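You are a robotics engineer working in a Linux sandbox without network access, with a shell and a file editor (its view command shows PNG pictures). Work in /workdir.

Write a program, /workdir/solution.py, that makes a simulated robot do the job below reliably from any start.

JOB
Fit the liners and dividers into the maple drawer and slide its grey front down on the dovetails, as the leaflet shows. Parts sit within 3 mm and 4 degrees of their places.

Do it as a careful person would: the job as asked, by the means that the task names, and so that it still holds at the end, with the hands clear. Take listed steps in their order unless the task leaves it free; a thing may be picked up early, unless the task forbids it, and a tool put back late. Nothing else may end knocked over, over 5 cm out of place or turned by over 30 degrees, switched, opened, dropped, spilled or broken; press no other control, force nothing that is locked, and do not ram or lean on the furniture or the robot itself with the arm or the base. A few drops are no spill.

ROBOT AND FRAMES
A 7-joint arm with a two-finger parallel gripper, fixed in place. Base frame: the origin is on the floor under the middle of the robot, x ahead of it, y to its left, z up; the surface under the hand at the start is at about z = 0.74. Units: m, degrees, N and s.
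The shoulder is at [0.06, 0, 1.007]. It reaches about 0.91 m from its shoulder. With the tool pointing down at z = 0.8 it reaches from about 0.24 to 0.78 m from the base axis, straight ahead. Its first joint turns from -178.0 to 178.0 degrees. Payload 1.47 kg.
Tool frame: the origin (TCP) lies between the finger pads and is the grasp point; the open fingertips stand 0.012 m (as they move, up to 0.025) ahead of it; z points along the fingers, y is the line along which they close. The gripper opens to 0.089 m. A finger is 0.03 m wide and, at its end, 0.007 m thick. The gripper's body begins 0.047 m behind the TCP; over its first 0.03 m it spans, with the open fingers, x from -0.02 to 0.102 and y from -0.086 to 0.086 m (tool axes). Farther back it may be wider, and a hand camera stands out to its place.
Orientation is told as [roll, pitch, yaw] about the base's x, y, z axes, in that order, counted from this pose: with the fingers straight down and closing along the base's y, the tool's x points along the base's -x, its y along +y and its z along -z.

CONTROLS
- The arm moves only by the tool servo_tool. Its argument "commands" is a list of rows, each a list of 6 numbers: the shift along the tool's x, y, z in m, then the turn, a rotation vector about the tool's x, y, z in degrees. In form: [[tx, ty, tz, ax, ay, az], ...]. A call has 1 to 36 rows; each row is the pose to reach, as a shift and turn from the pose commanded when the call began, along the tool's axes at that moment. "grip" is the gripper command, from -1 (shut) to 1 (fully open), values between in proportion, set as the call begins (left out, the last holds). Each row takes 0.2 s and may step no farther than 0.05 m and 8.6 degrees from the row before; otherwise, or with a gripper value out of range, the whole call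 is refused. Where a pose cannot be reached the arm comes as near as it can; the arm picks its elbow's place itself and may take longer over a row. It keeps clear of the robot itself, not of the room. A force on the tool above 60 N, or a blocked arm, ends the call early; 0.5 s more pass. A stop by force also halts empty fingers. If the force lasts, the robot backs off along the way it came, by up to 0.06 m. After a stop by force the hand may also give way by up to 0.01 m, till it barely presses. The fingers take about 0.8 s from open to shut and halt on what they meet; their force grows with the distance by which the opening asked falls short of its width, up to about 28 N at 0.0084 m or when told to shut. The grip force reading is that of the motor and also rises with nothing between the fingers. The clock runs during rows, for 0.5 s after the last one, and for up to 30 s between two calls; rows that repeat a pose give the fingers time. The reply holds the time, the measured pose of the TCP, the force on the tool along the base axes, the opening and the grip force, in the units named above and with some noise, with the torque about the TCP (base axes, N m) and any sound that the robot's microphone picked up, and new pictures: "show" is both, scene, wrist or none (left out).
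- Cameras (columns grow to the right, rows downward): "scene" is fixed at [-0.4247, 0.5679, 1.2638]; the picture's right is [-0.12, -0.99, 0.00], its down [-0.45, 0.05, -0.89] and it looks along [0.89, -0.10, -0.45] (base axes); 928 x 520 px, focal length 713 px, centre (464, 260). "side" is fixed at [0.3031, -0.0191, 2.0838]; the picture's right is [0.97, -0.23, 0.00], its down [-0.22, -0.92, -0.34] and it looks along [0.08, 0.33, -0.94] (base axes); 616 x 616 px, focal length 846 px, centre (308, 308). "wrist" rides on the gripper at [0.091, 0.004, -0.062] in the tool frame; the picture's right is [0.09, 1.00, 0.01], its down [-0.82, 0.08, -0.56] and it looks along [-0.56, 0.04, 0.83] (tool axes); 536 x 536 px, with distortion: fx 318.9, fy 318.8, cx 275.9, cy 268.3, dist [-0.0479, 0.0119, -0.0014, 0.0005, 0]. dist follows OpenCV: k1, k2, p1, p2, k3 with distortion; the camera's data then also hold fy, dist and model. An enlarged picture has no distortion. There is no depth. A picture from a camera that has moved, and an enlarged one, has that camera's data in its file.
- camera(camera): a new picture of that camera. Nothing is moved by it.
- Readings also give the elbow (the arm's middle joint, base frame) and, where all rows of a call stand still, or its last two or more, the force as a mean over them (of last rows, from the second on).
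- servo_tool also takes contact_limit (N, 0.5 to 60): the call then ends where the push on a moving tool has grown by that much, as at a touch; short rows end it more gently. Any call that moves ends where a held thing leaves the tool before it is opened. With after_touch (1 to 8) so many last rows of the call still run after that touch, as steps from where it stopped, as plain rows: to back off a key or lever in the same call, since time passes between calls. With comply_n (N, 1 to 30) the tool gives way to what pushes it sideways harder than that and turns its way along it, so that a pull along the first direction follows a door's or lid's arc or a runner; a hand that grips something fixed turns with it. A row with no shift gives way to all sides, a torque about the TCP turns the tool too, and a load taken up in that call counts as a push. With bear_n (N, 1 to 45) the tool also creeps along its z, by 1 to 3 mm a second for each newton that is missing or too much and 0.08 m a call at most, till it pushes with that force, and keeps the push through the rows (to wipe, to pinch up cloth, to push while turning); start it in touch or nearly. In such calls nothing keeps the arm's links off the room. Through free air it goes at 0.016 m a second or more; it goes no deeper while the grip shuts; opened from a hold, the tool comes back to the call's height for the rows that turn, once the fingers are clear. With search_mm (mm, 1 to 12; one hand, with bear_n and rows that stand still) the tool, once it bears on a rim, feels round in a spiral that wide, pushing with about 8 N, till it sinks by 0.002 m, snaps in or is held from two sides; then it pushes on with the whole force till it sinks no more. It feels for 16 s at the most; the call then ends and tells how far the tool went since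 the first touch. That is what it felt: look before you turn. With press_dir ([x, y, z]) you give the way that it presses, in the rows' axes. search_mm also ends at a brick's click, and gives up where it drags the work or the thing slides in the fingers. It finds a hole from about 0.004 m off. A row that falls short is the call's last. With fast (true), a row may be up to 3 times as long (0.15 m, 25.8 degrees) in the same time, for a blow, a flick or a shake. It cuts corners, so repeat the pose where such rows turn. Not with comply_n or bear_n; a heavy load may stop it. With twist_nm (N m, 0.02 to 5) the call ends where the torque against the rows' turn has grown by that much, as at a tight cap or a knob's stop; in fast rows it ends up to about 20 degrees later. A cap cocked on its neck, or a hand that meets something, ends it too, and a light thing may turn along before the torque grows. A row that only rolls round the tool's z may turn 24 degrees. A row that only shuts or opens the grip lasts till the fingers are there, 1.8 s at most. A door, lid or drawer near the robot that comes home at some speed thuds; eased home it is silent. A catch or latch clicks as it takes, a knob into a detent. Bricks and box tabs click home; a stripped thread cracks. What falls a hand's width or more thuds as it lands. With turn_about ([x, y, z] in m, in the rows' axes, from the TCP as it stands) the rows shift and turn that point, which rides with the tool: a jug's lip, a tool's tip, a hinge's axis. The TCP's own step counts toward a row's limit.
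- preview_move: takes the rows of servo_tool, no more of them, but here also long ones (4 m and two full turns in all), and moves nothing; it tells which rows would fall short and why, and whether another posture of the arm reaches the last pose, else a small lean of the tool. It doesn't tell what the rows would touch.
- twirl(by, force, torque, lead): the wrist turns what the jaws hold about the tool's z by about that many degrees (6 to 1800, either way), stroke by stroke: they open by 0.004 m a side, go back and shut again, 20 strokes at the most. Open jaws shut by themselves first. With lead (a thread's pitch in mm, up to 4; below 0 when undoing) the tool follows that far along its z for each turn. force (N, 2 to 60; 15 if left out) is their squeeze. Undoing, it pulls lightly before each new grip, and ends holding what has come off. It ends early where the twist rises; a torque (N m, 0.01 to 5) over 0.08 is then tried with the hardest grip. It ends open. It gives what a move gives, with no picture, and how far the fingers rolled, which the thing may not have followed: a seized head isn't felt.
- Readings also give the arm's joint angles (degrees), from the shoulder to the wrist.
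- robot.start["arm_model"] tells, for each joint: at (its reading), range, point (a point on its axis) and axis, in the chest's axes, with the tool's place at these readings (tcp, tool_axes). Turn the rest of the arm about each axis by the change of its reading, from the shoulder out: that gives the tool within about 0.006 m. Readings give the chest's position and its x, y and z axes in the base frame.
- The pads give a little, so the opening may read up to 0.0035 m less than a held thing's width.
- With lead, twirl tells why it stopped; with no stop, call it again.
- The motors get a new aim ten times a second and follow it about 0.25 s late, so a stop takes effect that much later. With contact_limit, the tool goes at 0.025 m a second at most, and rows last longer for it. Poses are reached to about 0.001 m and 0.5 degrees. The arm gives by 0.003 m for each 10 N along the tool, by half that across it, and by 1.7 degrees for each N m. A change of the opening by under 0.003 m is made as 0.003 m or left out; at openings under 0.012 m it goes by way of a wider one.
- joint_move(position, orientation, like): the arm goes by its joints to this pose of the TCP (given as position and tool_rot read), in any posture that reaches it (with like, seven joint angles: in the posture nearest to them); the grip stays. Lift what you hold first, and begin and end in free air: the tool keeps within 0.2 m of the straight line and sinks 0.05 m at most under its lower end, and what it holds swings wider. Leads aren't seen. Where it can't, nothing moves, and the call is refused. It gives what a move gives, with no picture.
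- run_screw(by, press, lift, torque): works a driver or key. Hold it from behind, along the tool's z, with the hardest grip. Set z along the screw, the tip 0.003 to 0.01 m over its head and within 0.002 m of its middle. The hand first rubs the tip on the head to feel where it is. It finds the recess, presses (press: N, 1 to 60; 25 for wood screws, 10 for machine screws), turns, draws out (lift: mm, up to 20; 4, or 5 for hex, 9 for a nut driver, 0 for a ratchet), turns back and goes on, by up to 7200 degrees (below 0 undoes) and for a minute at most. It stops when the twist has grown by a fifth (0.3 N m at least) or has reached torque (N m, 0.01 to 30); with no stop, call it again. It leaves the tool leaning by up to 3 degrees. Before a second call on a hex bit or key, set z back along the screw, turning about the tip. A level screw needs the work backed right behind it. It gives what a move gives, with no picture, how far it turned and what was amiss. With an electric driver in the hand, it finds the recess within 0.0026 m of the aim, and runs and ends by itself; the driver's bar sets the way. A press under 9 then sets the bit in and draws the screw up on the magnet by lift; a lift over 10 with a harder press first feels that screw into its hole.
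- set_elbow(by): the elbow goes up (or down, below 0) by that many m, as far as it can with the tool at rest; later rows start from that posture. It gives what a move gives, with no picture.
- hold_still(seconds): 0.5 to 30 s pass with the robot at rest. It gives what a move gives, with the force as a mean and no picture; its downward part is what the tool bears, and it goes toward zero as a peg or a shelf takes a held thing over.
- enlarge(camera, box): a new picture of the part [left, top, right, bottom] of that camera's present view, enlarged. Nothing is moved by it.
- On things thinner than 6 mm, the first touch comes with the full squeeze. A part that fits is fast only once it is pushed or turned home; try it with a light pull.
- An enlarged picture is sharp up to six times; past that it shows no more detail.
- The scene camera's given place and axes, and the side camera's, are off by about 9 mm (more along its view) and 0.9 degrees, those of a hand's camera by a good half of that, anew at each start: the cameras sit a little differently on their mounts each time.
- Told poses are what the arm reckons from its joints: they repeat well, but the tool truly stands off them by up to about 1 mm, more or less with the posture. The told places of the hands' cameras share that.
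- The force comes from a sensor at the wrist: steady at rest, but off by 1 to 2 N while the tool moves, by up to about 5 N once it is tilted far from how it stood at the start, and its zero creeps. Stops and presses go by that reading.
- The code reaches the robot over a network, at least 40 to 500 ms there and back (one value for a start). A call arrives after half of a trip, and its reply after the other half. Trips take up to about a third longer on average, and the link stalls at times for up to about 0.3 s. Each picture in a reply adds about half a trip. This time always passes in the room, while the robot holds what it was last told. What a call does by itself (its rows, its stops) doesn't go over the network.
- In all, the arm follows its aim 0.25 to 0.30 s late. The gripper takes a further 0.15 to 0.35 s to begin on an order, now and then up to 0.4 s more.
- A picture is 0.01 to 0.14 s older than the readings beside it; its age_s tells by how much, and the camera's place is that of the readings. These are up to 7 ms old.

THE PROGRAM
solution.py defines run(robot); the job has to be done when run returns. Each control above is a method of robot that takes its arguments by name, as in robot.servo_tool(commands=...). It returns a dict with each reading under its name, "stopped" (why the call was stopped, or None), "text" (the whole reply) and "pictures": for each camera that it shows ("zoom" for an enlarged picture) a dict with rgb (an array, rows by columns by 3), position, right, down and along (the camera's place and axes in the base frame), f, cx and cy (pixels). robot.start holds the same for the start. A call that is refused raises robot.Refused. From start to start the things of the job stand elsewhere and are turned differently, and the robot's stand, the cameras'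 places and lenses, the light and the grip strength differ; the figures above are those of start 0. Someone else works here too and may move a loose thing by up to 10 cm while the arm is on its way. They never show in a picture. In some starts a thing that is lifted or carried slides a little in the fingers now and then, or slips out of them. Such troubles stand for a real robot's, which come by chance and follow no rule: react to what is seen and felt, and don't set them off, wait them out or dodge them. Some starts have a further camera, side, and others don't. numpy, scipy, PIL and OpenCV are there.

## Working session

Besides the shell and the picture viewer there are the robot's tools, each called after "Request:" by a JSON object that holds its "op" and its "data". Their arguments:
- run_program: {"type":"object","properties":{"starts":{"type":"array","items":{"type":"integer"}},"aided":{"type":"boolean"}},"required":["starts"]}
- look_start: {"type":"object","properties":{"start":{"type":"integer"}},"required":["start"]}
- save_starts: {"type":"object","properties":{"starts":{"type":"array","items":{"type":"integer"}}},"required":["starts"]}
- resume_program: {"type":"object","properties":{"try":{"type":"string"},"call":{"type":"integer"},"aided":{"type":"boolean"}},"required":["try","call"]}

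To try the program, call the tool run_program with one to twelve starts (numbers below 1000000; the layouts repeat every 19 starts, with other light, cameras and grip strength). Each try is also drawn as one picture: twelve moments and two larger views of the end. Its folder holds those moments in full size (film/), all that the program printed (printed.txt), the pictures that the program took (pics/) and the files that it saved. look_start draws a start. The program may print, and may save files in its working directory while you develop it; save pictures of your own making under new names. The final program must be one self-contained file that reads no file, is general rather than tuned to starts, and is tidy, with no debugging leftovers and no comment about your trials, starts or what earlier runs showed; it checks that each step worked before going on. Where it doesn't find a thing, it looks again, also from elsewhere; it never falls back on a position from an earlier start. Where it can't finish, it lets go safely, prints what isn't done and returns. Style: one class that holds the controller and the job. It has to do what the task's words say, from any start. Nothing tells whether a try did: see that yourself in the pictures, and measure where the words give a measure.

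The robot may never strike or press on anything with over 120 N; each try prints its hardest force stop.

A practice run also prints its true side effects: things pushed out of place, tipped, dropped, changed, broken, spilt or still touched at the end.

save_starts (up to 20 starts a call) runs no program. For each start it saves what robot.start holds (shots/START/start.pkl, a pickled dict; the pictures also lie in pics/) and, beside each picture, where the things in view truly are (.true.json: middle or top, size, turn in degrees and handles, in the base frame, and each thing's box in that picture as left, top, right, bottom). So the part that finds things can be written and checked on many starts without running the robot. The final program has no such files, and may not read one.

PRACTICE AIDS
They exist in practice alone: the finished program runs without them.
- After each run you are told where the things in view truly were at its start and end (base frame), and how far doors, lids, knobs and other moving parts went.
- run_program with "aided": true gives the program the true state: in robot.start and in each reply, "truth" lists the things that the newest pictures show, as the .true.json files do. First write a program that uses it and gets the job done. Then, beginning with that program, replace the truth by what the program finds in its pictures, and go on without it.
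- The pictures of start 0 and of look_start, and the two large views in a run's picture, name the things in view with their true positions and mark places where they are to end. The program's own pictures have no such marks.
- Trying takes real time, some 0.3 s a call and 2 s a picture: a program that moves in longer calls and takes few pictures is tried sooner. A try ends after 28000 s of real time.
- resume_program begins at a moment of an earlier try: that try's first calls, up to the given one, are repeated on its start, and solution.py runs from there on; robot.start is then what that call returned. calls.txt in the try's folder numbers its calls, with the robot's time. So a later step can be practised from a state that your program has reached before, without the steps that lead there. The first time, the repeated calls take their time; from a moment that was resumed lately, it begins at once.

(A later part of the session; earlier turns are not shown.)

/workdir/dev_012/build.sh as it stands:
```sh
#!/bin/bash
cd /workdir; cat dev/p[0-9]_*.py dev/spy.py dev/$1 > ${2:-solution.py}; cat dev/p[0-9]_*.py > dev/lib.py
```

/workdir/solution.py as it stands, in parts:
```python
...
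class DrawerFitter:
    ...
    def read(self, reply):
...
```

```bash
cd /workdir/dev; cat p2_vision.py p3_survey.py
```

```text
    # Seeing

    @staticmethod
    def describe(picture):
        told = shift(*(1000 * np.array(picture["position"])))
        axes = np.array([picture["right"], picture["down"], picture["along"]]).T
        told[:3, :3] = Rotation.from_matrix(axes).as_matrix()
        return SimpleNamespace(
            told=told, focal=np.array([picture["f"], picture.get("fy", picture["f"])]),
            centre=np.array([picture["cx"], picture["cy"]]) - 0.5,
            dist=np.array(picture.get("dist", np.zeros(5)), float),
            size=np.array(picture["rgb"].shape[1::-1]), image=picture["rgb"].astype(np.float32))

    def hidden_by_hand(self, rays):
        """Which rays of the hand camera end on the fingers."""
        camera = self.mount @ self.correction
        rays = rays @ camera[:3, :3].T
        spare = 1.5 if self.calibrated else 8.0
        hidden = np.zeros(rays.shape[:-1], bool)
        for x, y, top, tip in FINGER_BOXES:
            for side in (1, -1):
                near, far = side * (self.opening / 2 - spare), side * (self.opening / 2 + y + spare)
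                hidden |= ray_hits(camera[:3, 3], rays, (-x - spare, near, top),
                                   (x + spare, far, tip + spare))
        return hidden

    def go_to_see(self, place, points):
        """Takes the camera to a place, turned so that it sees as many of the points as it can."""
        def cost(pose):
            joints, awkward = self.posture(pose)
            rays = apply(inv(pose @ self.mount @ self.correction), points)
            seen = pixels(self.lens, rays)
            lost = ((seen < 12) | (seen > self.lens.size - 12)).any(axis=1) | self.hidden_by_hand(rays)
            return awkward + 60 * lost.mean() + np.abs(joints - self.joints).max() / 60
        poses = [self.viewpoint(place, heading(place) + side, lean)
                 for side in range(-160, 161, 20) for lean in (0, 12, 24)]
        return any(self.swing(pose) for pose in sorted(poses, key=cost)[:3])

    def develop(self, picture):
        """A picture of the hand camera, with the fingers blanked out."""
        shot = self.describe(picture)
        shot.tool = shot.told @ inv(self.mount)
        grid = np.stack(np.meshgrid(*(np.arange(1.5, n, 4) for n in shot.size)), axis=-1)
        flat = ((grid - shot.centre) / shot.focal).reshape(-1, 1, 2)
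        flat = cv2.undistortPoints(flat, np.eye(3), shot.dist).reshape(grid.shape)
        hidden = self.hidden_by_hand(np.dstack([flat, np.ones(grid.shape[:2])]))
        hidden = cv2.resize(hidden.astype(np.float32), tuple(int(n) for n in shot.size)) > 0
        if not self.calibrated:
            hidden &= cv2.erode(shot.image.max(axis=2), np.ones((7, 7))) < 60
        shot.image[hidden] = np.nan
        return shot

    def snap(self):
        """Lets the arm come to rest and takes a picture with the hand camera."""
        self.rows([self.aim], show="wrist")
        picture = self.reply["pictures"]["wrist"]
        self.mounts.append(inv(self.tool) @ self.describe(picture).told)
        spread = [untwist(inv(self.mounts[0]) @ mount) for mount in self.mounts[:16]]
        self.mount = self.mounts[0] @ twist(np.mean(spread, axis=0))
        return self.develop(picture)

    def zoom(self, points):
        """An enlarged picture of the part of the hand camera's view that holds these points."""
        seen = pixels(self.lens, apply(inv(self.tool @ self.mount @ self.correction), points))
        low, high = (np.clip(bound, 0, self.lens.size) for bound in (seen.min(0), seen.max(0)))
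        span = int(np.clip((high - low).max(), self.lens.size.min() / 6, self.lens.size.min()))
        corner = np.clip((low + high - span) / 2, 0, self.lens.size - span).astype(int)
        reply = self.robot.enlarge(camera="wrist", box=np.r_[corner, corner + span].tolist())
        return self.develop(reply["pictures"]["zoom"])

    def views(self, frame, spots, half):
        """Plain and enlarged pictures of a rectangle in a frame, from spots in that frame."""
        shots = []
        self.rise()
        for spot in spots:
            if self.go_to_see(apply(frame, spot), apply(frame, lattice(half[0] + 15, half[1] + 5))):
                shots += [self.snap(), self.zoom(apply(frame, lattice(*half)))]
        if not shots:
            raise RuntimeError("the camera could not be taken there")
        return shots

    def colours(self, shot, points):
        """The colours at points in the base frame, not a number where they can't be seen."""
        seen = pixels(shot, apply(inv(shot.told @ self.correction), points)).astype(np.float32)
        flat = seen.reshape(-1, seen.shape[-2], 2)
        found = cv2.remap(shot.image, flat, None, cv2.INTER_CUBIC, borderValue=(np.nan,) * 3)
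        return np.maximum(found, 0).reshape(seen.shape[:-1] + (3,))

    def plan_view(self, shot, frame, half, cell):
        """A picture laid onto the xy plane of a frame: rows along y, columns along x."""
        x, y = np.meshgrid(*(cell * np.arange(-n, n + 1) for n in half))
        return self.colours(shot, apply(frame, np.dstack([x, y, 0 * x])))

    def edge_maps(self, shots, frame, half, cell):
        """How clearly (0 to 1) the shots show an edge across x and across y in a plane."""
        total, count = 0.0, 0.0
        for shot in shots:
            view = cv2.GaussianBlur(np.log(self.plan_view(shot, frame, half, cell) + 20), (3, 3), 0.7)
            slope = np.array([np.linalg.norm(cv2.Sobel(view, -1, dx, 1 - dx), axis=2) / 8
                              for dx in (1, 0)])
            slope = np.maximum(slope - 0.5 * slope[::-1], 0)
            total = total + np.nan_to_num(slope / (slope + 0.05))
            count = count + np.isfinite(slope)
        return ((total + 0.05) / (count + 0.25)).astype(np.float32)

    @staticmethod
    def outline_scores(maps, edges, reach, cell):
        """The mean clearness of edges that lie along x or y, for each shift within reach."""
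        middle = np.array(maps.shape[:0:-1]) // 2
        total, weight = 0.0, 0.0
        for a, b in edges[:, :, :2] / cell:
            along = int(abs(b[1] - a[1]) > abs(b[0] - a[0]))
            length = int(abs(b - a)[along]) // 2 * 2 + 1
            x, y = middle + np.round((a + b) / 2).astype(int)
            pad = np.array([length // 2, 0])[::1 - 2 * along]
            (left, top), (right, low) = (x, y) - reach - pad, (x, y) + reach + pad + 1
            mean = cv2.blur(maps[1 - along, top:low, left:right], tuple(int(n) for n in 2 * pad + 1))
            mean = mean[pad[1]:mean.shape[0] - pad[1], pad[0]:mean.shape[1] - pad[0]]
            total, weight = total + np.sqrt(length) * mean, weight + np.sqrt(length)
        return total / weight

    def search(self, shots, edges, frame, reach, turns, cell, scales=None, count=1):
        """Matches of an outline in the plane of a frame, best first: score, pose and scale."""
        scales = [self.scale] if scales is None else scales
        reach = np.ceil(np.broadcast_to(reach, 2) / cell).astype(int)
        half = reach + (np.abs(edges[..., :2]).max(axis=(0, 1)) * max(scales) / cell).astype(int) + 4
        matches = []
        for angle in turns:
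            maps = self.edge_maps(shots, frame @ turn(z=angle), half, cell)
            for scale in scales:
                scores = self.outline_scores(maps, edges * scale, reach, cell)
                if cell < 2:
                    scores -= 0.7 * self.outline_scores(maps, inner_lines(edges) * scale, reach, cell)
                for _ in range(count):
                    _, score, _, spot = cv2.minMaxLoc(scores)
                    matches.append((score, frame @ turn(z=angle) @ shift(*((spot - reach) * cell)), scale))
                    extent = half - reach
                    cv2.rectangle(scores, (spot - extent).tolist(), (spot + extent).tolist(), -1.0, -1)
        return sorted(matches, key=lambda match: -match[0])

    def trace(self, shot, pieces, reach):
        """Finds pieces of edge near where they are expected: which ones, and a ray to each."""
        camera = shot.told @ self.correction
        middle, along = pieces.mean(axis=1), pieces[:, 1] - pieces[:, 0]
        sight = middle - camera[:3, 3]
        across = np.cross(along, sight)
        pixel = np.maximum(sight @ camera[:3, 2], 10.0) / shot.focal[0]
        across *= (pixel / np.linalg.norm(across, axis=1))[:, None]
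        limit = np.clip(reach / pixel, 1.5, 40.0)
        steps = np.arange(-np.ceil(limit.max()) - 3, np.ceil(limit.max()) + 3.1, 0.5)
        points = (middle[:, None, None] + np.linspace(-0.5, 0.5, 9)[:, None, None] * along[:, None, None]
                  + steps[:, None] * across[:, None, None])
        profile = self.colours(shot, points).mean(axis=1)
        slope = np.linalg.norm(gaussian_filter1d(profile, 1.4, axis=1, order=1, truncate=3), axis=2)
        within = np.abs(steps) <= limit[:, None]
        whole = ~(np.isnan(slope) & within).any(axis=1)
        slope = np.nan_to_num(slope)
        peaks = within & (slope > np.roll(slope, 1, 1)) & (slope >= np.roll(slope, -1, 1))
        merit = peaks * np.sqrt(slope) * (1 - 0.6 * (steps / limit[:, None]) ** 2)
        at, row = merit.argmax(axis=1).clip(1, len(steps) - 2), np.arange(len(pieces))
        before, peak, after = (slope[row, at + k] for k in (-1, 0, 1))
        offset = steps[at] + 0.25 * (before - after) / np.minimum(before - 2 * peak + after, -1e-6)
        found = whole & (merit.max(axis=1) > 0) & (peak > 1.5)
        rays = apply(inv(camera), middle + offset[:, None] * across)
        return found, rays / np.linalg.norm(rays, axis=1)[:, None], whole

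    @staticmethod
    def misses(shot, camera, pieces, rays):
        """By how many pixels rays pass their pieces of edge."""
        ends = apply(inv(camera), pieces)
        normal = np.cross(ends[:, 0], ends[:, 1])
        return shot.focal[0] * (normal * rays).sum(axis=1) / np.linalg.norm(normal, axis=1)

    def refine(self, shots, edges, pose, slack, reaches=(2.0, 1.2), screens=()):
        """Fits a pose to the edges seen.  Gives it with the share of visible edges that agree.

        slack says how far the pose may be off along and about its own axes.  screens are
        parts, as kind and pose, that may stand in the way.
        """
        pieces = chop(edges, 14, 0.8) * self.scale
        slack = np.array(slack, float)

        def misses(x):
            placed = apply(pose @ twist(x * slack), pieces)
            return np.concatenate([0.3 * x] + [
                self.misses(shot, shot.told @ self.correction, placed[found], rays[found])
                for shot, (found, rays) in zip(shots, traces)])

        x, visible = np.zeros(6), 0
        for reach in reaches:
            placed, traces, visible = apply(pose @ twist(x * slack), pieces), [], 0
            for shot in shots:
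                found, rays, whole = self.trace(shot, placed, reach)
                whole &= ~self.screened(shot, placed, screens).any(axis=1)
                traces.append((found & whole, rays))
                visible += whole.sum()
            fit = least_squares(misses, x, loss="cauchy", f_scale=0.4 * reach)
            x = fit.x
        return pose @ twist(x * slack), (np.abs(fit.fun[6:]) < 1.2).sum() / max(visible, 6)

    def box(self, kind):
        """The low and high corner of a part in its own frame."""
        length, thickness, height = self.scale * np.array(SIZES[kind])
        return np.array([-length / 2, -thickness / 2, -height]), np.array([length / 2, thickness / 2, 0])

    def screened(self, shot, points, screens):
        """Which points lie behind one of these parts in a shot."""
        hidden = np.zeros(points.shape[:-1], bool)
        for kind, pose in screens:
            eye = (inv(pose) @ shot.told @ self.correction)[:3, 3]
            low, high = self.box(kind)
            hidden |= ray_hits(eye, apply(inv(pose), points) - eye, low - 1.5, high + 1.5, 1.0)
        return hidden

    # Finding the kit

    def find_shell(self):
        """Looks down from high up, first where the scene camera points, then to either side."""
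        scene = self.describe(self.robot.start["pictures"]["scene"]).told
        rim_height = 740.0 + SHELL_HEIGHT
        focus = scene[:3, 3] + scene[:3, 2] * (rim_height - scene[2, 3]) / scene[2, 2]
        for swing in (0, 35, -35, 70, -70, 15, -15, 105, -105):
            bearing = heading(focus) + swing
            if not self.swing(self.viewpoint(apply(turn(z=bearing), [640, 0, rim_height + 470]), bearing, 8)):
                continue
            shot = self.snap()
            frame = turn(z=bearing) @ shift(500, 0, rim_height)
            _, pose, _ = self.search([shot], rim_edges(), frame, (220, 320), np.arange(0, 180, 3), 3.0,
                                     np.arange(0.91, 1.1, 0.02))[0]
            score, self.shell, self.scale = self.match_rim(shot, pose, (0, 90))
            print('shell', score, untwist(self.shell), self.scale)
            if score > 0.3:
                return shot
        raise RuntimeError("the drawer shell was not found")

    def match_rim(self, shot, pose, quarters=(0,)):
        turns = np.add.outer(quarters, np.arange(-2.1, 2.2, 0.7)).ravel()
        return self.search([shot], rim_edges(), pose, 32, turns, 1.2, np.arange(0.87, 1.12, 0.008))[0]

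    def calibrate(self):
        """Views the rim from all round, to learn the camera's true seat and the shell's pose."""
        centre, shots = self.shell[:3, 3], []
        for side, out, across, height, lean in ((0, 90, 0, 440, 5), (125, 90, 0, 290, 0), (85, 10, 0, 290, 30),
                                                (45, 95, 20, 270, 0), (0, 60, 0, 210, 12), (-45, 95, -20, 270, 0),
                                                (-85, 10, 0, 290, 30), (-125, 90, 0, 290, 0)):
            bearing = heading(centre) + side
            pose = self.viewpoint(centre + apply(turn(z=bearing), [out, across, height]), bearing, lean)
            if self.swing(pose):
                shots.append(self.snap())
            else:
                print('refused', side, self.posture(pose))
        self.solve_camera(shots)
        self.orient_shell(shots)
        return shots

    def solve_camera(self, shots):
        corners = sides(rectangle(SHELL_X, SHELL_Y))[:, 0]
        matches = max(([self.match_rim(shot, self.shell, (quarter,)) for shot in shots] for quarter in (0, 90)),
                      key=lambda found: sum(match[0] for match in found))
        seen = [pixels(shot, apply(inv(shot.told @ self.correction) @ pose, corners * scale))
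                for shot, (_, pose, scale) in zip(shots, matches)]

        def unpack(x):
            return twist(x[:6]), shift(*x[6:9]) @ turn(z=x[9]), x[10]

        def prior(x):
            return [x[:3] / 8, x[3:6] / 0.8]

        def corner_misses(x):
            correction, shell, scale = unpack(x)
            return np.concatenate(prior(x) + [
                (pixels(shot, apply(inv(shot.told @ correction) @ shell, corners * scale)) - at).ravel()
                for shot, at in zip(shots, seen)])

        def edge_misses(x):
            correction, shell, scale = unpack(x)
            return np.concatenate(prior(x) + [
                self.misses(shot, shot.told @ correction, apply(shell, pieces[found] * scale), rays[found])
                for shot, (found, rays, _) in zip(shots, traces)])

        x = np.r_[untwist(self.correction), self.shell[:3, 3], heading(matches[0][1][:3, 0]), 1.0]
        fit = least_squares(corner_misses, x, loss="soft_l1", x_scale="jac")
        pieces = chop(rim_edges(), 20, 14)
        for reach in (3.0, 2.0, 1.5):
            self.correction, self.shell, self.scale = unpack(fit.x)
            traces = [self.trace(shot, apply(self.shell, pieces * self.scale), reach) for shot in shots]
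            fit = least_squares(edge_misses, fit.x, loss="cauchy", f_scale=0.4, x_scale="jac")
        self.correction, self.shell, self.scale = unpack(fit.x)
        print('cal', np.round([m[0] for m in matches], 2), fit.x.round(3), len(fit.fun), np.median(np.abs(fit.fun)))
        self.calibrated = True

    def orient_shell(self, shots):
        """Turns the shell's frame so that the dovetails are at its front."""
        scores = []
        for frame in (self.shell, self.shell @ turn(z=180)):
            maps = self.edge_maps(shots, frame @ shift(z=-1.5), (200, 200), 0.75)
            ends = dovetail_edges() * self.scale
            beside = np.concatenate([ends + [dx, 0, 0] for dx in (-14, 14)])
            clearness = [self.outline_scores(maps, edges, np.array([0, 1]), 0.75) for edges in (ends, beside)]
            scores.append((clearness[0] - clearness[1]).max())
        print('dovetails', np.round(scores, 2))
        self.shell = self.shell @ turn(z=180 * np.argmax(scores))

    def bench_frame(self, shots):
        """A frame at the shell whose x runs the way of the racked boards, away from the robot."""
        frame = shift(*self.shell[:3, 3]) @ turn(z=heading(self.shell[:3, 3]))
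        frame = frame @ shift(z=RACK + (HEIGHT - SHELL_HEIGHT) * self.scale)
        x, y = np.meshgrid(2.0 * np.arange(-100, 101), 2.0 * np.arange(-200, 201))
        beside = (np.hypot(x, y) > 190) & (np.abs(x) < 0.6 * np.abs(y))
        votes = np.zeros(180)
        for shot in shots:
            view = np.log(self.plan_view(shot, frame, (100, 200), 2.0).mean(axis=2) + 20)
            view = cv2.GaussianBlur(view, (5, 5), 1.0)
            slope = np.nan_to_num(cv2.Scharr(view, -1, 1, 0) + 1j * cv2.Scharr(view, -1, 0, 1)) ** 2
            slope = (cv2.blur(slope.real, (9, 9)) + 1j * cv2.blur(slope.imag, (9, 9)))[beside]
            votes += np.histogram(wrap(2 * np.angle(slope, deg=True)) / 4, 180, (-45, 45),
                                  weights=np.sqrt(np.abs(slope)))[0]
        return frame @ turn(z=gaussian_filter1d(votes, 2, mode="wrap").argmax() / 2 - 44.75)

    def identify(self, shots, pose, kind):
        """How well a board at about this pose matches a kind, and its pose as that kind."""
        turns = (0, 180) if kind != "cross divider" else (0,)
        return self.search(shots, outline(kind), pose, (30, 1), turns, 0.5)[0][:2]

    def sort_out(self, areas):
        """Finds the parts in areas, each given as its frame and its shots."""
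        def places(edges, turns, wanted, taken=()):
            matches = [(score, pose, shots) for frame, shots in areas for score, pose, _ in
                       self.search(shots, edges, frame, (230 - edges.max(), 150), turns, 0.8, count=40)]
            found, taken = [], [(pose, 100) for _, pose, _ in taken]
            for _, pose, shots in sorted(matches, key=lambda match: -match[0]):
                apart = [np.abs((inv(other) @ pose)[:2, 3]) > (half + edges.max() - 5, 18) for other, half in taken]
                if len(found) < wanted and all(gap.any() for gap in apart):
                    found.append((pose, shots))
                    taken.append((pose, edges.max()))
            return found

        bar, named, table = sides(rectangle(100, THICK / 2))[::2], [], []
        for pose, shots in places(bar, np.arange(-2, 2.1, 0.5), len(BOARDS) + 4):
            pose = self.refine(shots, bar, pose, (0, 2, 1, 0, 0, 1))[0]
            options = {kind: self.identify(shots, pose, kind) for kind in set(BOARDS)}
            best = max(options, key=lambda kind: options[kind][0])
            agree = self.refine(shots, outline(best), options[best][1], (2, 2, 2, 0, 0, 2))[1]
            named.append([(kind, options[kind][1], shots) for kind in BOARDS])
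            table.append([options[kind][0] + agree for kind in BOARDS])
        found = [named[row][column] for row, column in zip(*linear_sum_assignment(table, maximize=True))]
        found += [("short divider", *place)
                  for place in places(outline("short divider"), np.arange(-4, 4.1, 2), 4, found)]
        top = (SIZES["front"][2] - HEIGHT) * self.scale
        fronts = [(*self.search(shots, outline("front"), frame @ shift(z=top - lower), (130, 150),
                                np.arange(-3, 3.1, 0.5), 1.2)[0][:2], shots)
                  for frame, shots in areas for lower in (0, RACK)]
        print('fronts', np.round([f[0] for f in fronts], 2), 'table', np.max(table, 1).round(2))
        found.append(("front", *max(fronts, key=lambda match: match[0])[1:]))
        parts = []
        for kind, pose, shots in found:
            pose, agree = self.refine(shots, outline(kind), pose, (2, 2, 2, 0, 0, 2), (3.0, 2.0, 1.2))
            parts.append(SimpleNamespace(kind=kind, pose=pose, home=pose, agree=agree, seat=None, astray=False))
        return parts

    def survey(self):
        """Finds the shell and all parts."""
        self.move(shift(z=max(0, 1120 - self.aim[2, 3])) @ self.aim, grip=-0.9)
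        overview = self.find_shell()
        self.bench = self.bench_frame([overview, self.calibrate()[0]]) @ shift(25)
        areas = []
        for side in (1, -1):
            frame, shots = self.bench @ shift(y=270 * side), []
            for x, y in ((-25, -70), (25, -15), (-25, 40), (25, 95)):
                if self.go_to_see(apply(frame, [x, side * y, 230]), apply(frame, lattice(150, 100))):
                    shots += [self.snap(), self.zoom(apply(frame, lattice(125, 100)))]
            areas.append((frame, shots))
        self.parts = self.sort_out(areas)
        front = self.parts[-1]
        front.pose = self.orient_front([shot for _, shots in areas for shot in shots], front.pose)

    def orient_front(self, shots, pose):
        """The front's pose, turned so that its black handle is at -y."""
        def contrast(frame):
            bar = np.array([[(x + dx, *HANDLE[1:]) for x in np.linspace(-12, 12, 9)] for dx in (0, -45, 45)])
            points, ratios = apply(frame, bar * self.scale), []
            for shot in shots:
                light = np.log(self.colours(shot, points).mean(axis=(1, 2)) + 20)
                if np.isfinite(light).all() and not self.screened(shot, points, [("front", frame)]).any():
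                    ratios.append(light[1:].min() - light[0])
            print('handle', np.round(ratios, 2))
            return np.mean(ratios) if ratios else 0.2
        return max((pose, pose @ turn(z=180)), key=contrast)
```

```bash
cd /workdir/dev; cat p4_job.py; cat tail_a.py; cat spy.py
```

```text
    # Going about

    def overhead(self, pose):
        """The pose above at carrying height, moved toward the middle of the arm's reach if need be."""
        pose = shift(z=self.shell[2, 3] + 140 - pose[2, 3]) @ pose
        outward = np.r_[pose[:2, 3], 0] / np.linalg.norm(pose[:2, 3])
        step = shift(*(8 * np.sign(520 - pose[:3, 3] @ outward) * outward))
        for _ in range(12):
            if self.posture(pose)[1] < 40:
                break
            pose = step @ pose
        return pose

    def rise(self):
        """Goes straight up till the hand and its load are clear of the kit, then to carrying height."""
        clear = self.shell[2, 3] + 85 - self.aim[2, 3]
        if clear > -50:
            self.move(shift(z=max(clear, 0)) @ self.aim, self.overhead(self.aim))

    def travel(self, pose, **options):
        """Goes over to a pose that lies above the kit."""
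        self.rise()
        if not self.swing(self.overhead(pose)):
            raise RuntimeError("the arm could not get there")
        self.move(shift(z=max(self.shell[2, 3] + 85 - pose[2, 3], 0)) @ pose, pose, **options)

    def feel(self, pose):
        """Goes to a nearby pose and gives the force and torque at rest there."""
        self.rows([pose], rest=2)
        return self.wrench

    def lower(self, floor, zero, limit, pace):
        """Sinks to a height, or till the tool bears more than limit, and tells whether it does."""
        creep = 0
        while self.aim[2, 3] > floor + 0.01:
            if creep:
                self.feel(shift(z=-0.4) @ self.aim)
                creep -= 1
            else:
                drop = min(self.aim[2, 3] - floor, 30 * pace)
                creep = 0 if self.move(shift(z=-drop) @ self.aim, step=pace, contact_limit=limit) else 4
            print('     z %.1f' % (self.tool[2, 3] - floor), creep, (self.wrench - zero)[:3] @ self.tool[:3, :3], (self.wrench - zero)[3:] @ self.tool[:3, :3])
            if self.wrench[2] - zero[2] > 0.8 * limit:
                return True
        return False

    # Watching the drawer

    def fitted(self):
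        return [part for part in self.parts if part.seat is not None]

    def free_edges(self, part):
        """The edges of a fitted part that neither a wall nor another part abuts."""
        edges = outline(part.kind)
        middle = edges.mean(axis=1)
        free = (np.abs(middle[:, 0]) < SIZES[part.kind][0] / 2 - 1) | (part.kind == "front")
        return edges[free & ((middle[:, 1] > 0) | ("liner" not in part.kind))]

    def drawer_edges(self):
        return np.concatenate([rim_edges()] + [apply(part.seat, self.free_edges(part) * self.scale) / self.scale
                                               for part in self.fitted()])

    def inspect(self):
        """Measures from above where the shell stands and where the fitted parts stand in it."""
        self.rise()
        self.go_to_see(apply(self.shell, [0, 0, 250]), apply(self.shell, lattice(145, 135)))
        shots = [self.snap(), self.zoom(apply(self.shell, lattice(135, 125)))]
        before = self.shell
        self.shell, agree = self.refine(shots, rim_edges(), self.shell, (3, 3, 0, 0, 0, 2), (4.0, 2.0, 1.2))
        print('inspect', untwist(inv(before) @ self.shell)[[0, 1, 5]], round(agree, 2))
        for part in self.fitted():
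            pose, agree = self.refine(shots, self.free_edges(part), self.shell @ part.seat, (1, 1, 0, 0, 0, 0.5))
            part.seat = inv(self.shell) @ pose
            print('   ', part.kind, untwist(inv(part.planned) @ part.seat)[[0, 1, 5]], round(agree, 2))

    def seat_for(self, kind, planned):
        """The planned seat, moved as the parts have moved whose grooves hold it."""
        crossings = []
        for part in self.fitted():
            other = inv(planned) @ part.planned
            half, other_half = self.box(kind)[1][0], self.box(part.kind)[1][0]
            if abs(other[1, 0]) > 0.9 and abs(other[0, 3]) < half + THICK and abs(other[1, 3]) < other_half:
                point = [other[0, 3], 0, 0]
                moved = apply(inv(planned) @ part.seat @ inv(other), point) - point
                crossings.append((point[0], *moved[:2]))
        if not crossings:
            return planned
        at, along, across = np.transpose(crossings)
        slope = np.polyfit(at, across, 1)[0]
        across = across - slope * at
        return planned @ shift((along.max() + along.min()) / 2, (across.max() + across.min()) / 2) @ turn(z=np.degrees(slope))

    # Taking a part

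    def crowded(self, part):
        """On which side of a part (1, -1 or 0 for none) the tall front leaves the hand no room."""
        front = self.parts[-1]
        x, y, _ = (inv(part.pose) @ front.pose)[:3, 3]
        return int(np.sign(y)) if part is not front and abs(y) < 65 and abs(x) < 190 else 0

    def choose(self, kind, seat):
        """A loose part of this kind, the tool's pose on it, and its seat the better way round."""
        offset = LANE / 2 * self.scale if kind == "cross divider" else 0
        flips = (0, 180) if kind in ("cross divider", "short divider") else (0,)
        options = []
        for part in self.parts:
            if part.kind == kind and part.seat is None:
                crowded = abs(self.crowded(part))
                depth = 11 if crowded else 28
                for way, flip, lean in product((0, 180), flips, (0,) if crowded else (0, 10, 20)):
                    hold = (turn(z=way) @ TOOL_DOWN @ shift(offset, 0, depth / 2) @ turn(y=lean)
                            @ shift(z=depth / 2 - FINGERTIP))
                    poses = part.pose @ hold, self.shell @ seat @ turn(z=flip) @ hold
                    poses = [shift(z=up) @ pose for pose in poses for up in (0, 80)] + [self.lookout(part, hold)]
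                    cost = sum(self.posture(pose)[1] for pose in poses)
                    options.append((cost + 2 * lean + 1000 * crowded, part, hold, seat @ turn(z=flip)))
        return min(options, key=lambda option: option[0])[1:]

    def locate(self, part):
        """Looks for a part that stands upright about where it was, and tells whether it is there."""
        half, edges = self.box(part.kind)[1][0], outline(part.kind)
        away = self.crowded(part)
        spots = [(way * 35, way * 10 - 15 * away if away else way * 30, 220) for way in (1, -1)]
        shots = self.views(part.pose, spots, (half + 35, 25))
        turns = np.linspace(-1, 1, 7) * np.degrees(1.5 / half)
        score, pose, _ = self.search(shots, edges, part.pose, (40, 3), turns, 0.5)[0]
        pose, agree = self.refine(shots, edges, pose, (2, 2, 0, 0, 0, 2), (1.5, 1.0))
        print(' locate', untwist(inv(part.pose) @ pose)[[0, 1, 2, 5]], round(score, 2), round(agree, 2))
        if score > 0.42 and agree > 0.6:
            part.pose, part.astray = pose, False
        return not part.astray

    def lookout(self, part, hold):
        """A tool pose much like the hold, with the camera close above the end of the part."""
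        half = self.box(part.kind)[1][0]
        over = np.sign(hold[0, 0]) * (half - 10) if half > 50 else 0
        return self.viewpoint(apply(part.pose, [over, 0, 140]), heading((part.pose @ hold)[:3, 0]), 18)

    def sight(self, part, hold):
        """Measures from close by where along its slot a part stands."""
        half, thickness, _ = self.box(part.kind)[1] * (1, 2, 0)
        self.travel(self.lookout(part, hold), grip=grip(thickness + 8))
        shot = self.snap()
        ends = np.array([[(x, y + dy, 0) for dy in (-1.6, 1.6)] for x in (-half, half) for y in (-2.4, -0.8, 0.8, 2.4)])
        eye = (inv(part.pose) @ shot.told)[0, 3]
        pose, agree = self.refine([shot], outline(part.kind), part.pose, (0, 2, 0, 0, 0, 1))
        y = untwist(inv(part.pose) @ pose)[[1, 5]]
        pose, found = self.refine([shot], ends[np.abs(ends[:, 0, 0] - eye) < 50] / self.scale, pose,
                                  (2, 0, 0, 0, 0, 0), (2.5, 1.2))
        print(' end 0', untwist(inv(part.pose) @ pose)[0].round(2), round(found, 2), 'y', y, round(agree, 2))
        if agree < 0.4 or found < 0.3:
            part.astray = True
            raise RuntimeError("it no longer stood where it had been seen")
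        return part.pose @ shift((inv(part.pose) @ pose)[0, 3])

    def pick(self, part, hold):
        pose = upright = self.sight(part, hold)
        self.move(shift(z=45) @ pose @ hold)
        zero, side = self.feel(self.aim), self.crowded(part)
        if side:
            pose = upright @ shift(y=-side) @ turn(x=8 * side)
            self.move(shift(z=18) @ pose @ hold)
            self.move(shift(z=7) @ pose @ hold, step=1.5, contact_limit=5)
            pose = upright @ shift(y=-5 * side) @ turn(x=8 * side)
            self.move(shift(z=7) @ pose @ hold, step=1)
        if self.lower((pose @ hold)[2, 3], zero, 2, 0.5 if side else 3):
            self.feel(shift(z=1.5) @ self.aim)
        part.astray = True
        self.clasp(pose, 2 * self.box(part.kind)[1][1])
        print(' shut', self.opening, self.reply['grasp_force'], self.wrench - zero, untwist(self.held @ hold)[:3])
        self.move(pose @ shift(z=25) @ inv(self.held), upright @ shift(0, -9 * side, 55) @ inv(self.held), step=4)

    def clasp(self, pose, width):
        """Shuts the fingers on a part of this width that has this pose."""
        self.rows([self.aim], rest=3, grip=-1)
        if abs(self.opening - width) > 3.5:
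            self.set_grip(max(self.opening, width) + 8)
            raise RuntimeError("the fingers did not get hold of it")
        astray = (inv(self.aim) @ self.tool)[:3, 3]
        self.held = shift(-astray[0], 0, -astray[2]) @ inv(self.aim) @ pose

    def let_go(self, back=36):
        """Opens the fingers a little and draws them back."""
        self.held = None
        self.set_grip(self.opening + 6)
        self.move(self.aim @ shift(z=-back), step=12)

    def set_down(self, pose):
        """Stands the held part at a pose, or on whatever it meets on the way down."""
        tool = pose @ inv(self.held)
        self.travel(shift(z=60) @ tool)
        self.lower(tool[2, 3] - 6, self.feel(self.aim), 3.5, 1.5)
        self.let_go()

    # Fitting a part

    def square_up(self, seat):
        """Presses a divider that is held off its middle on top of the others, so that it hangs level."""
        rest = self.shell @ shift(0, -18, HEIGHT * self.scale) @ seat @ inv(self.held)
        self.travel(shift(z=32) @ rest)
        self.lower(rest[2, 3] - 5, self.feel(self.aim), 7, 1.5)
        print(' square', self.tool[2, 3] - rest[2, 3], self.wrench)
        self.move(shift(z=28) @ rest)

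    def align(self, part):
        """The shell's pose as the camera sees it from the arm's present posture."""
        shot = self.snap()
        screens = [(part.kind, shift(z=-slid) @ shot.tool @ self.held) for slid in (0, 20)]
        shell, agree = self.refine([shot], self.drawer_edges(), self.shell, (2, 2, 0, 0, 0, 1), (3.0, 2.0, 1.2), screens)
        print(' align', untwist(inv(self.shell) @ shell)[[0, 1, 2, 5]], round(agree, 2), self.opening)
        if agree < 0.7:
            raise RuntimeError("the shell no longer stood where it had been seen")
        return shell

    def insert(self, part, seat):
        """Lowers the held part into its seat.  Where it catches, it tries the likeliest spot not yet ruled out."""
        entry = {"front": SHELL_HEIGHT, "side liner": HEIGHT + SUNK}.get(part.kind, HEIGHT) * self.scale
        half = self.box(part.kind)[1][0]
        aside = {"front": 0, "short divider": 0, "cross divider": 10}.get(part.kind, 32) * np.sign(self.held[0, 0])
        above = self.shell @ seat @ shift(aside, 0, entry + 28) @ inv(self.held)
        if part.kind == "cross divider":
            self.square_up(seat)
            self.move(above)
        else:
            self.travel(above)
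        frame = self.align(part) @ seat

        def tool(up, offset=(0, 0, 0)):
            return frame @ shift(offset[0], offset[1], up) @ turn(z=np.degrees(offset[2] / half)) @ inv(self.held)

        def passes(offset, at):
            miss = offset - gaps
            along = miss[..., 0] * np.sign(at) if abs(at) > 0.7 and part.kind in BOARDS else np.abs(miss[..., 0])
            return expit((0.8 - along) / 0.15) * expit((0.7 - np.abs(miss[..., 1] + at * miss[..., 2])) / 0.15)

        zero = self.feel(tool(entry + 26))
        rng = np.random.default_rng(0)
        gaps = rng.normal(size=(3000, 3)) * rng.choice([0.4, 0.4, 1.0], (3000, 1)) * (1.3, 1, half / 250)
        belief = np.ones(len(gaps))
        for _ in range(10):
            bears = (self.lower(tool(entry - 7)[2, 3], zero, 0.9, 0.6)
                     or self.lower(tool(-5)[2, 3], zero, 2.5, 0.8 if part.kind == "cross divider" else 1.5))
            load = self.wrench - zero
            x, y, up, _, _, yaw = untwist(inv(frame) @ self.tool @ self.held)
            at = (inv(self.held)[0, 3] - 1000 * (load[3:] @ frame[:3, 1]) / max(load[2], 0.1)) / half
            print('  try %.2f %.2f %.2f up %.1f at %.2f' % (x, y, yaw, up, at), bears, self.opening)
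            if up < 20:
                self.let_go()
                return up
            belief *= 1 - 0.95 * passes(np.array([x, y, np.radians(yaw) * half]), np.clip(at, -1, 1))
            trials = gaps[rng.choice(len(gaps), 150, p=belief / belief.sum()), None]
            offset = trials[np.argmax((passes(trials, -1) * passes(trials, 1)) @ belief), 0]
            self.rows([shift(z=3) @ self.aim, shift(z=3) @ self.aim, tool(up + 2.5, offset)])
        raise RuntimeError("it would not go in")

    def push_home(self, seat):
        """Slides a standing liner against its wall with the fingers' edges, low down."""
        face = self.shell @ seat @ shift(0, THICK / 2 * self.scale + 16, FINGERTIP - 1 - HEIGHT * self.scale)
        home = self.easiest([face @ turn(z=way) @ TOOL_DOWN for way in (90, -90)])

        def tool(gap):
            return shift(*(gap * face[:3, 1])) @ home
        self.travel(shift(z=60) @ tool(26), grip=grip(60))
        self.move(tool(26), step=4, contact_limit=6)
        self.move(tool(2), tool(0), tool(-1.5), step=2)
        self.move(tool(8), step=4)

    def fit(self, kind, x, y, yaw):
        top = (SIZES["front"][2] - SHELL_HEIGHT if kind == "front" else -SUNK) * self.scale
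        for _ in range(4):
            for part in self.parts:
                if part.astray and not self.locate(part):
                    raise RuntimeError("not found")
            part, hold, planned = self.choose(kind, shift(x * self.scale, y * self.scale, top) @ turn(z=yaw))
            seat = self.seat_for(kind, planned)
            print('==', kind, untwist(inv(planned) @ seat)[[0, 1, 5]], 'from', untwist(inv(self.bench) @ part.pose)[[0, 1, 2, 5]])
            self.current = part, seat
            try:
                self.pick(part, hold)
                self.insert(part, seat @ shift(y=19 if "liner" in kind else 0))
                break
            except RuntimeError as error:
                print(' SETBACK', error, self.tool[2, 3] - (part.pose @ hold)[2, 3], self.reply['time'])
                if self.held is not None:
                    self.set_down(part.pose)
        else:
            raise RuntimeError("gave up")
        if "liner" in kind:
            self.push_home(planned)
        part.seat, part.planned, part.astray = seat, planned, False
        self.inspect()
def record(j, spy, part, seat):
    """views along the path and around the true place"""
    j.held = None
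    j.rise(); j.set_grip(0)
    a, b = part.pose[:3, 3], (j.shell @ seat)[:3, 3]
    F = shift(*((a + b) / 2)[:2], j.shell[2, 3] - 30) @ turn(z=heading(b - a)); d = np.linalg.norm((a - b)[:2]) / 2
    n0 = spy.n
    for x, y in ((-d, -60), (0, -60), (d, -60), (d, 60), (0, 60), (-d, 60)):
        if j.go_to_see(apply(F, [x * 0.8, y, 330]), apply(F, lattice(170, 170) + [x, 0, 0])): j.snap()
    known = [(p.kind, (j.shell @ p.seat if p.seat is not None else p.pose)[:3, 3]) for p in j.parts if p is not part]
    T = [t for t in j.reply['truth'] if part.kind in t['name']]
    t = max(T, key=lambda t: min([np.linalg.norm(1000 * np.array(t['centre']) + [0, 0, 24] - q) for k, q in known if k == part.kind] + [999]))
    c = 1000 * np.array(t['centre']); n1 = spy.n
    G = shift(*c) @ turn(z=t['yaw']); h = j.box(part.kind)[1][0]
    j.views(G, [(60, 70, 240), (-60, 70, 240), (-60, -70, 240), (60, -70, 240)], (h + 15, 45))
    print('RECORD', j.parts.index(part) if False else [p is part for p in j.parts].index(True), n0, n1, spy.n, t)
    return c


def run(robot):
    spy = Spy(robot); j = spy.j = DrawerFitter(spy); t0 = time.time()
    try:
        j.survey()
        for step in STEPS:
            print('call', spy.n, 't', j.reply['time'], 'real', round(time.time() - t0))
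            j.fit(*step)
    except Exception:
        print(traceback.format_exc()[-300:])
        print('call', spy.n, 't', j.reply['time'])
        if j.held is None: record(j, spy, *j.current)


import pickle, time, os, builtins, traceback, copy
LOG = open('log.txt', 'w')
def print(*a): builtins.print(*a, file=LOG, flush=True)
np.set_printoptions(precision=2, suppress=True, linewidth=200)
def STATE(j): return copy.deepcopy({k: v for k, v in vars(j).items() if k not in ('robot', 'reply', 'lens', 'mounts')})
class Spy:
    def __init__(s, r): s._r = r; s.start = r.start; s.Refused = r.Refused; s.log = []; s.j = None; s.out = open('log.pkl', 'wb'); pickle.dump(r.start, s.out); s.n = 0
    def __getattr__(s, n):
        def f(**k):
            tag = '/'.join(fr.name for fr in traceback.extract_stack()[:-1] if hasattr(DrawerFitter, fr.name))
            st = STATE(s.j) if s.j else None
            try: r = getattr(s._r, n)(**k)
            except s.Refused as e:
                print('REFUSED', tag, n, str(e)[:150]); pickle.dump((tag, n, k, None, st), s.out); s.n += 1; raise
            pickle.dump((tag, n, k, r, st), s.out); s.out.flush(); s.n += 1
            return r
        return f
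```

```bash
cd /workdir; dev/build.sh tail_a.py; python3 -c "import ast;ast.parse(open('solution.py').read())"; ls runs | tail -5; df -h . | tail -1; du -sh runs falls; cat dev/off.py; cat dev/pecks.py dev/slips.py
```

```text
014_start35
014_start36
014_start37
014_start8
014_start9
/dev/vda        252G  8.2G   73G  11% /
6.0G	runs
641M	falls
import sys,time,glob; sys.path.insert(0,'/workdir/dev')
from util import *
from lib import *
from mont import mont
np.set_printoptions(precision=2,suppress=True,linewidth=200)
def load(run):
    D=pickle.load(open(f'/workdir/runs/{run}/log.pkl','rb'))
    j=DrawerFitter.__new__(DrawerFitter); vars(j).update(D['state']); j.robot=SimpleNamespace(start=D['start'])
    return j,D
def shots(j,D,tag,kind=('wrist','zoom')):
    out=[]
    for t,n,k,r in D['log']:
        if r and 'position' in r: j.read(r)
        if t==tag and r: out+=[j.develop(p) for c,p in r.get('pictures',{}).items() if c in kind]
    return out
def u8(a,g=1): return (255*(np.nan_to_num(a).clip(0,255)/255)**g).astype('uint8')
def truth_pose(t,s):
    P=shift(t['centre'][0]*1000,t['centre'][1]*1000,t['foot_top_z'][1]*1000)@turn(z=t['yaw'])
    if 'shell' in t['name']: P=P@shift(0,4.4*s)
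    if 'front' in t['name']: P=P@shift(0,13.6*s)
    return P
def load2(run):
    f=open(f'/workdir/runs/{run}/log.pkl','rb'); st=pickle.load(f); L=[]
    while True:
        try: L.append(pickle.load(f))
        except Exception: break
    return st,L
def at(st,L,n):
    """controller as it stood after call n"""
    j=DrawerFitter(SimpleNamespace(start=st)); vars(j).update(L[min(n+1,len(L)-1)][4]); return j
def pic(st,L,n):
    j=at(st,L,n); return j.develop(list(L[n][3]['pictures'].values())[0])
def calls(L,a=0,b=None):
    for n,(t,c,k,r,s) in list(enumerate(L))[a:b]:
        if r and 'position' in r: print(n,t.replace('/rows','').replace('fit/',''),len(k.get('commands',[])),'t',r['time'],'z',round(r['position'][2]*1000,1),'o',round(r['opening']*1000,1),'g',r['grasp_force'],'F',r.get('mean force',r['contact_force']),(r['stopped'] or '')[:90],r.get('sound',''))
        else: print(n,t,c)
def draw(j,shot,items,up=1,g=0.8):
    im=u8(shot.image,g); im=cv2.resize(im,None,fx=up,fy=up,interpolation=cv2.INTER_CUBIC)
    for edges,col in items:
        for a,b in chop(edges,2.0,0):
            p=(pixels(shot,apply(inv(shot.told@j.correction),a))+0.5)*up-0.5
            if np.abs(p).max()<5000: cv2.circle(im,tuple(np.round(p*16).astype(int).tolist()),12,col,-1,cv2.LINE_AA,4)
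    return im
def fall(name):
    D=pickle.load(open(f'/workdir/falls/{name}.pkl','rb')); j=DrawerFitter(SimpleNamespace(start=D['start'])); vars(j).update(D['state'])
    for s in D['far']+D['near']: s.image=s.image.astype(np.float32)
    for k,p in enumerate(j.parts):
        if not hasattr(p,'home'): p.home=p.pose
        p.astray = k==D['i'] or k in D['gone']
    return j,j.parts[D['i']],D
FALLS=sorted(f.split('/')[-1][:-4] for f in glob.glob('/workdir/falls/*.pkl'))
import re,glob,sys,numpy as np
from collections import defaultdict
R=[]
for pre in sys.argv[1].split(','):
  for f in sorted(glob.glob(f'runs/{pre}*/log.txt')):
    cur=None
    for l in open(f):
        if l.startswith('=='): cur=dict(run=f.split('/')[1],kind=l[3:l.index('[')].strip(),tries=[],end=0); R.append(cur)
        elif l.startswith(' end'): cur['end']=float(l.split()[2]); cur['z']=float(l.split()[1])
        elif l.startswith('  try'):
            w=l.split(); cur['tries'].append([float(w[i]) for i in (1,2,3,5,7)])
K=defaultdict(list)
for r in R:
    if r['tries']: K[r['kind']].append(r)
for k,v in K.items():
    ok=[r for r in v if r['tries'][-1][3]<22]
    n=[len(r['tries']) for r in ok]
    S=np.array([r['tries'][-1] for r in ok]); E=np.array([r['end'] for r in ok])
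    print(k,len(v),'ok',len(ok),'tries',np.bincount(n)[1:],'succ mean',S.mean(0)[:3].round(2),'sd',S.std(0)[:3].round(2),'end',E.mean().round(2),E.std().round(2),'slid',np.sort(S[:,3])[S[:,3].argsort().argsort()>=0][np.sort(S[:,3])>1.5])
if len(sys.argv)>2:
  for r in R:
    if 1<len(r['tries'])<14 and sys.argv[2] in r['kind']: print(r['run'],r['kind'],'end',r['end'],' | '.join('%.1f %.1f %.1f u%.0f a%.1f'%tuple(t) for t in r['tries']))
import sys; sys.path.insert(0,'/workdir/dev')
from off import *
for r in sorted(glob.glob('/workdir/runs/'+sys.argv[1]+'*')):
    try: st,L=load2(r.split('/')[-1])
    except Exception as e: continue
    if not L or len(L[0])!=5: continue
    picks=0; hold=False; out=[]; T=0
    for n,(t,c,k,rep,s) in enumerate(L):
        if not rep or 'position' not in rep: continue
        h=rep['grasp_force']>12 and rep['opening']>0.006
        p=np.array(rep['position'])*1000
        if h and not hold: picks+=1; t0=rep['time']; p0=p; path=0; last=p
        if hold: path+=np.linalg.norm(p-last); last=p
        if hold and not h: T+=rep['time']-t0
        if 'left the tool' in (rep['stopped'] or '') or (hold and rep['opening']<0.002):
            out.append('pick %d call %d %s dt %.1f path %.0f dz %.0f'%(picks,n,t.replace('/rows','').replace('fit/',''),rep['time']-t0,path,p[2]-p0[2]))
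        hold=h
    print(r.split('/')[-1],'picks',picks,'held %.0f s'%T,out)
```

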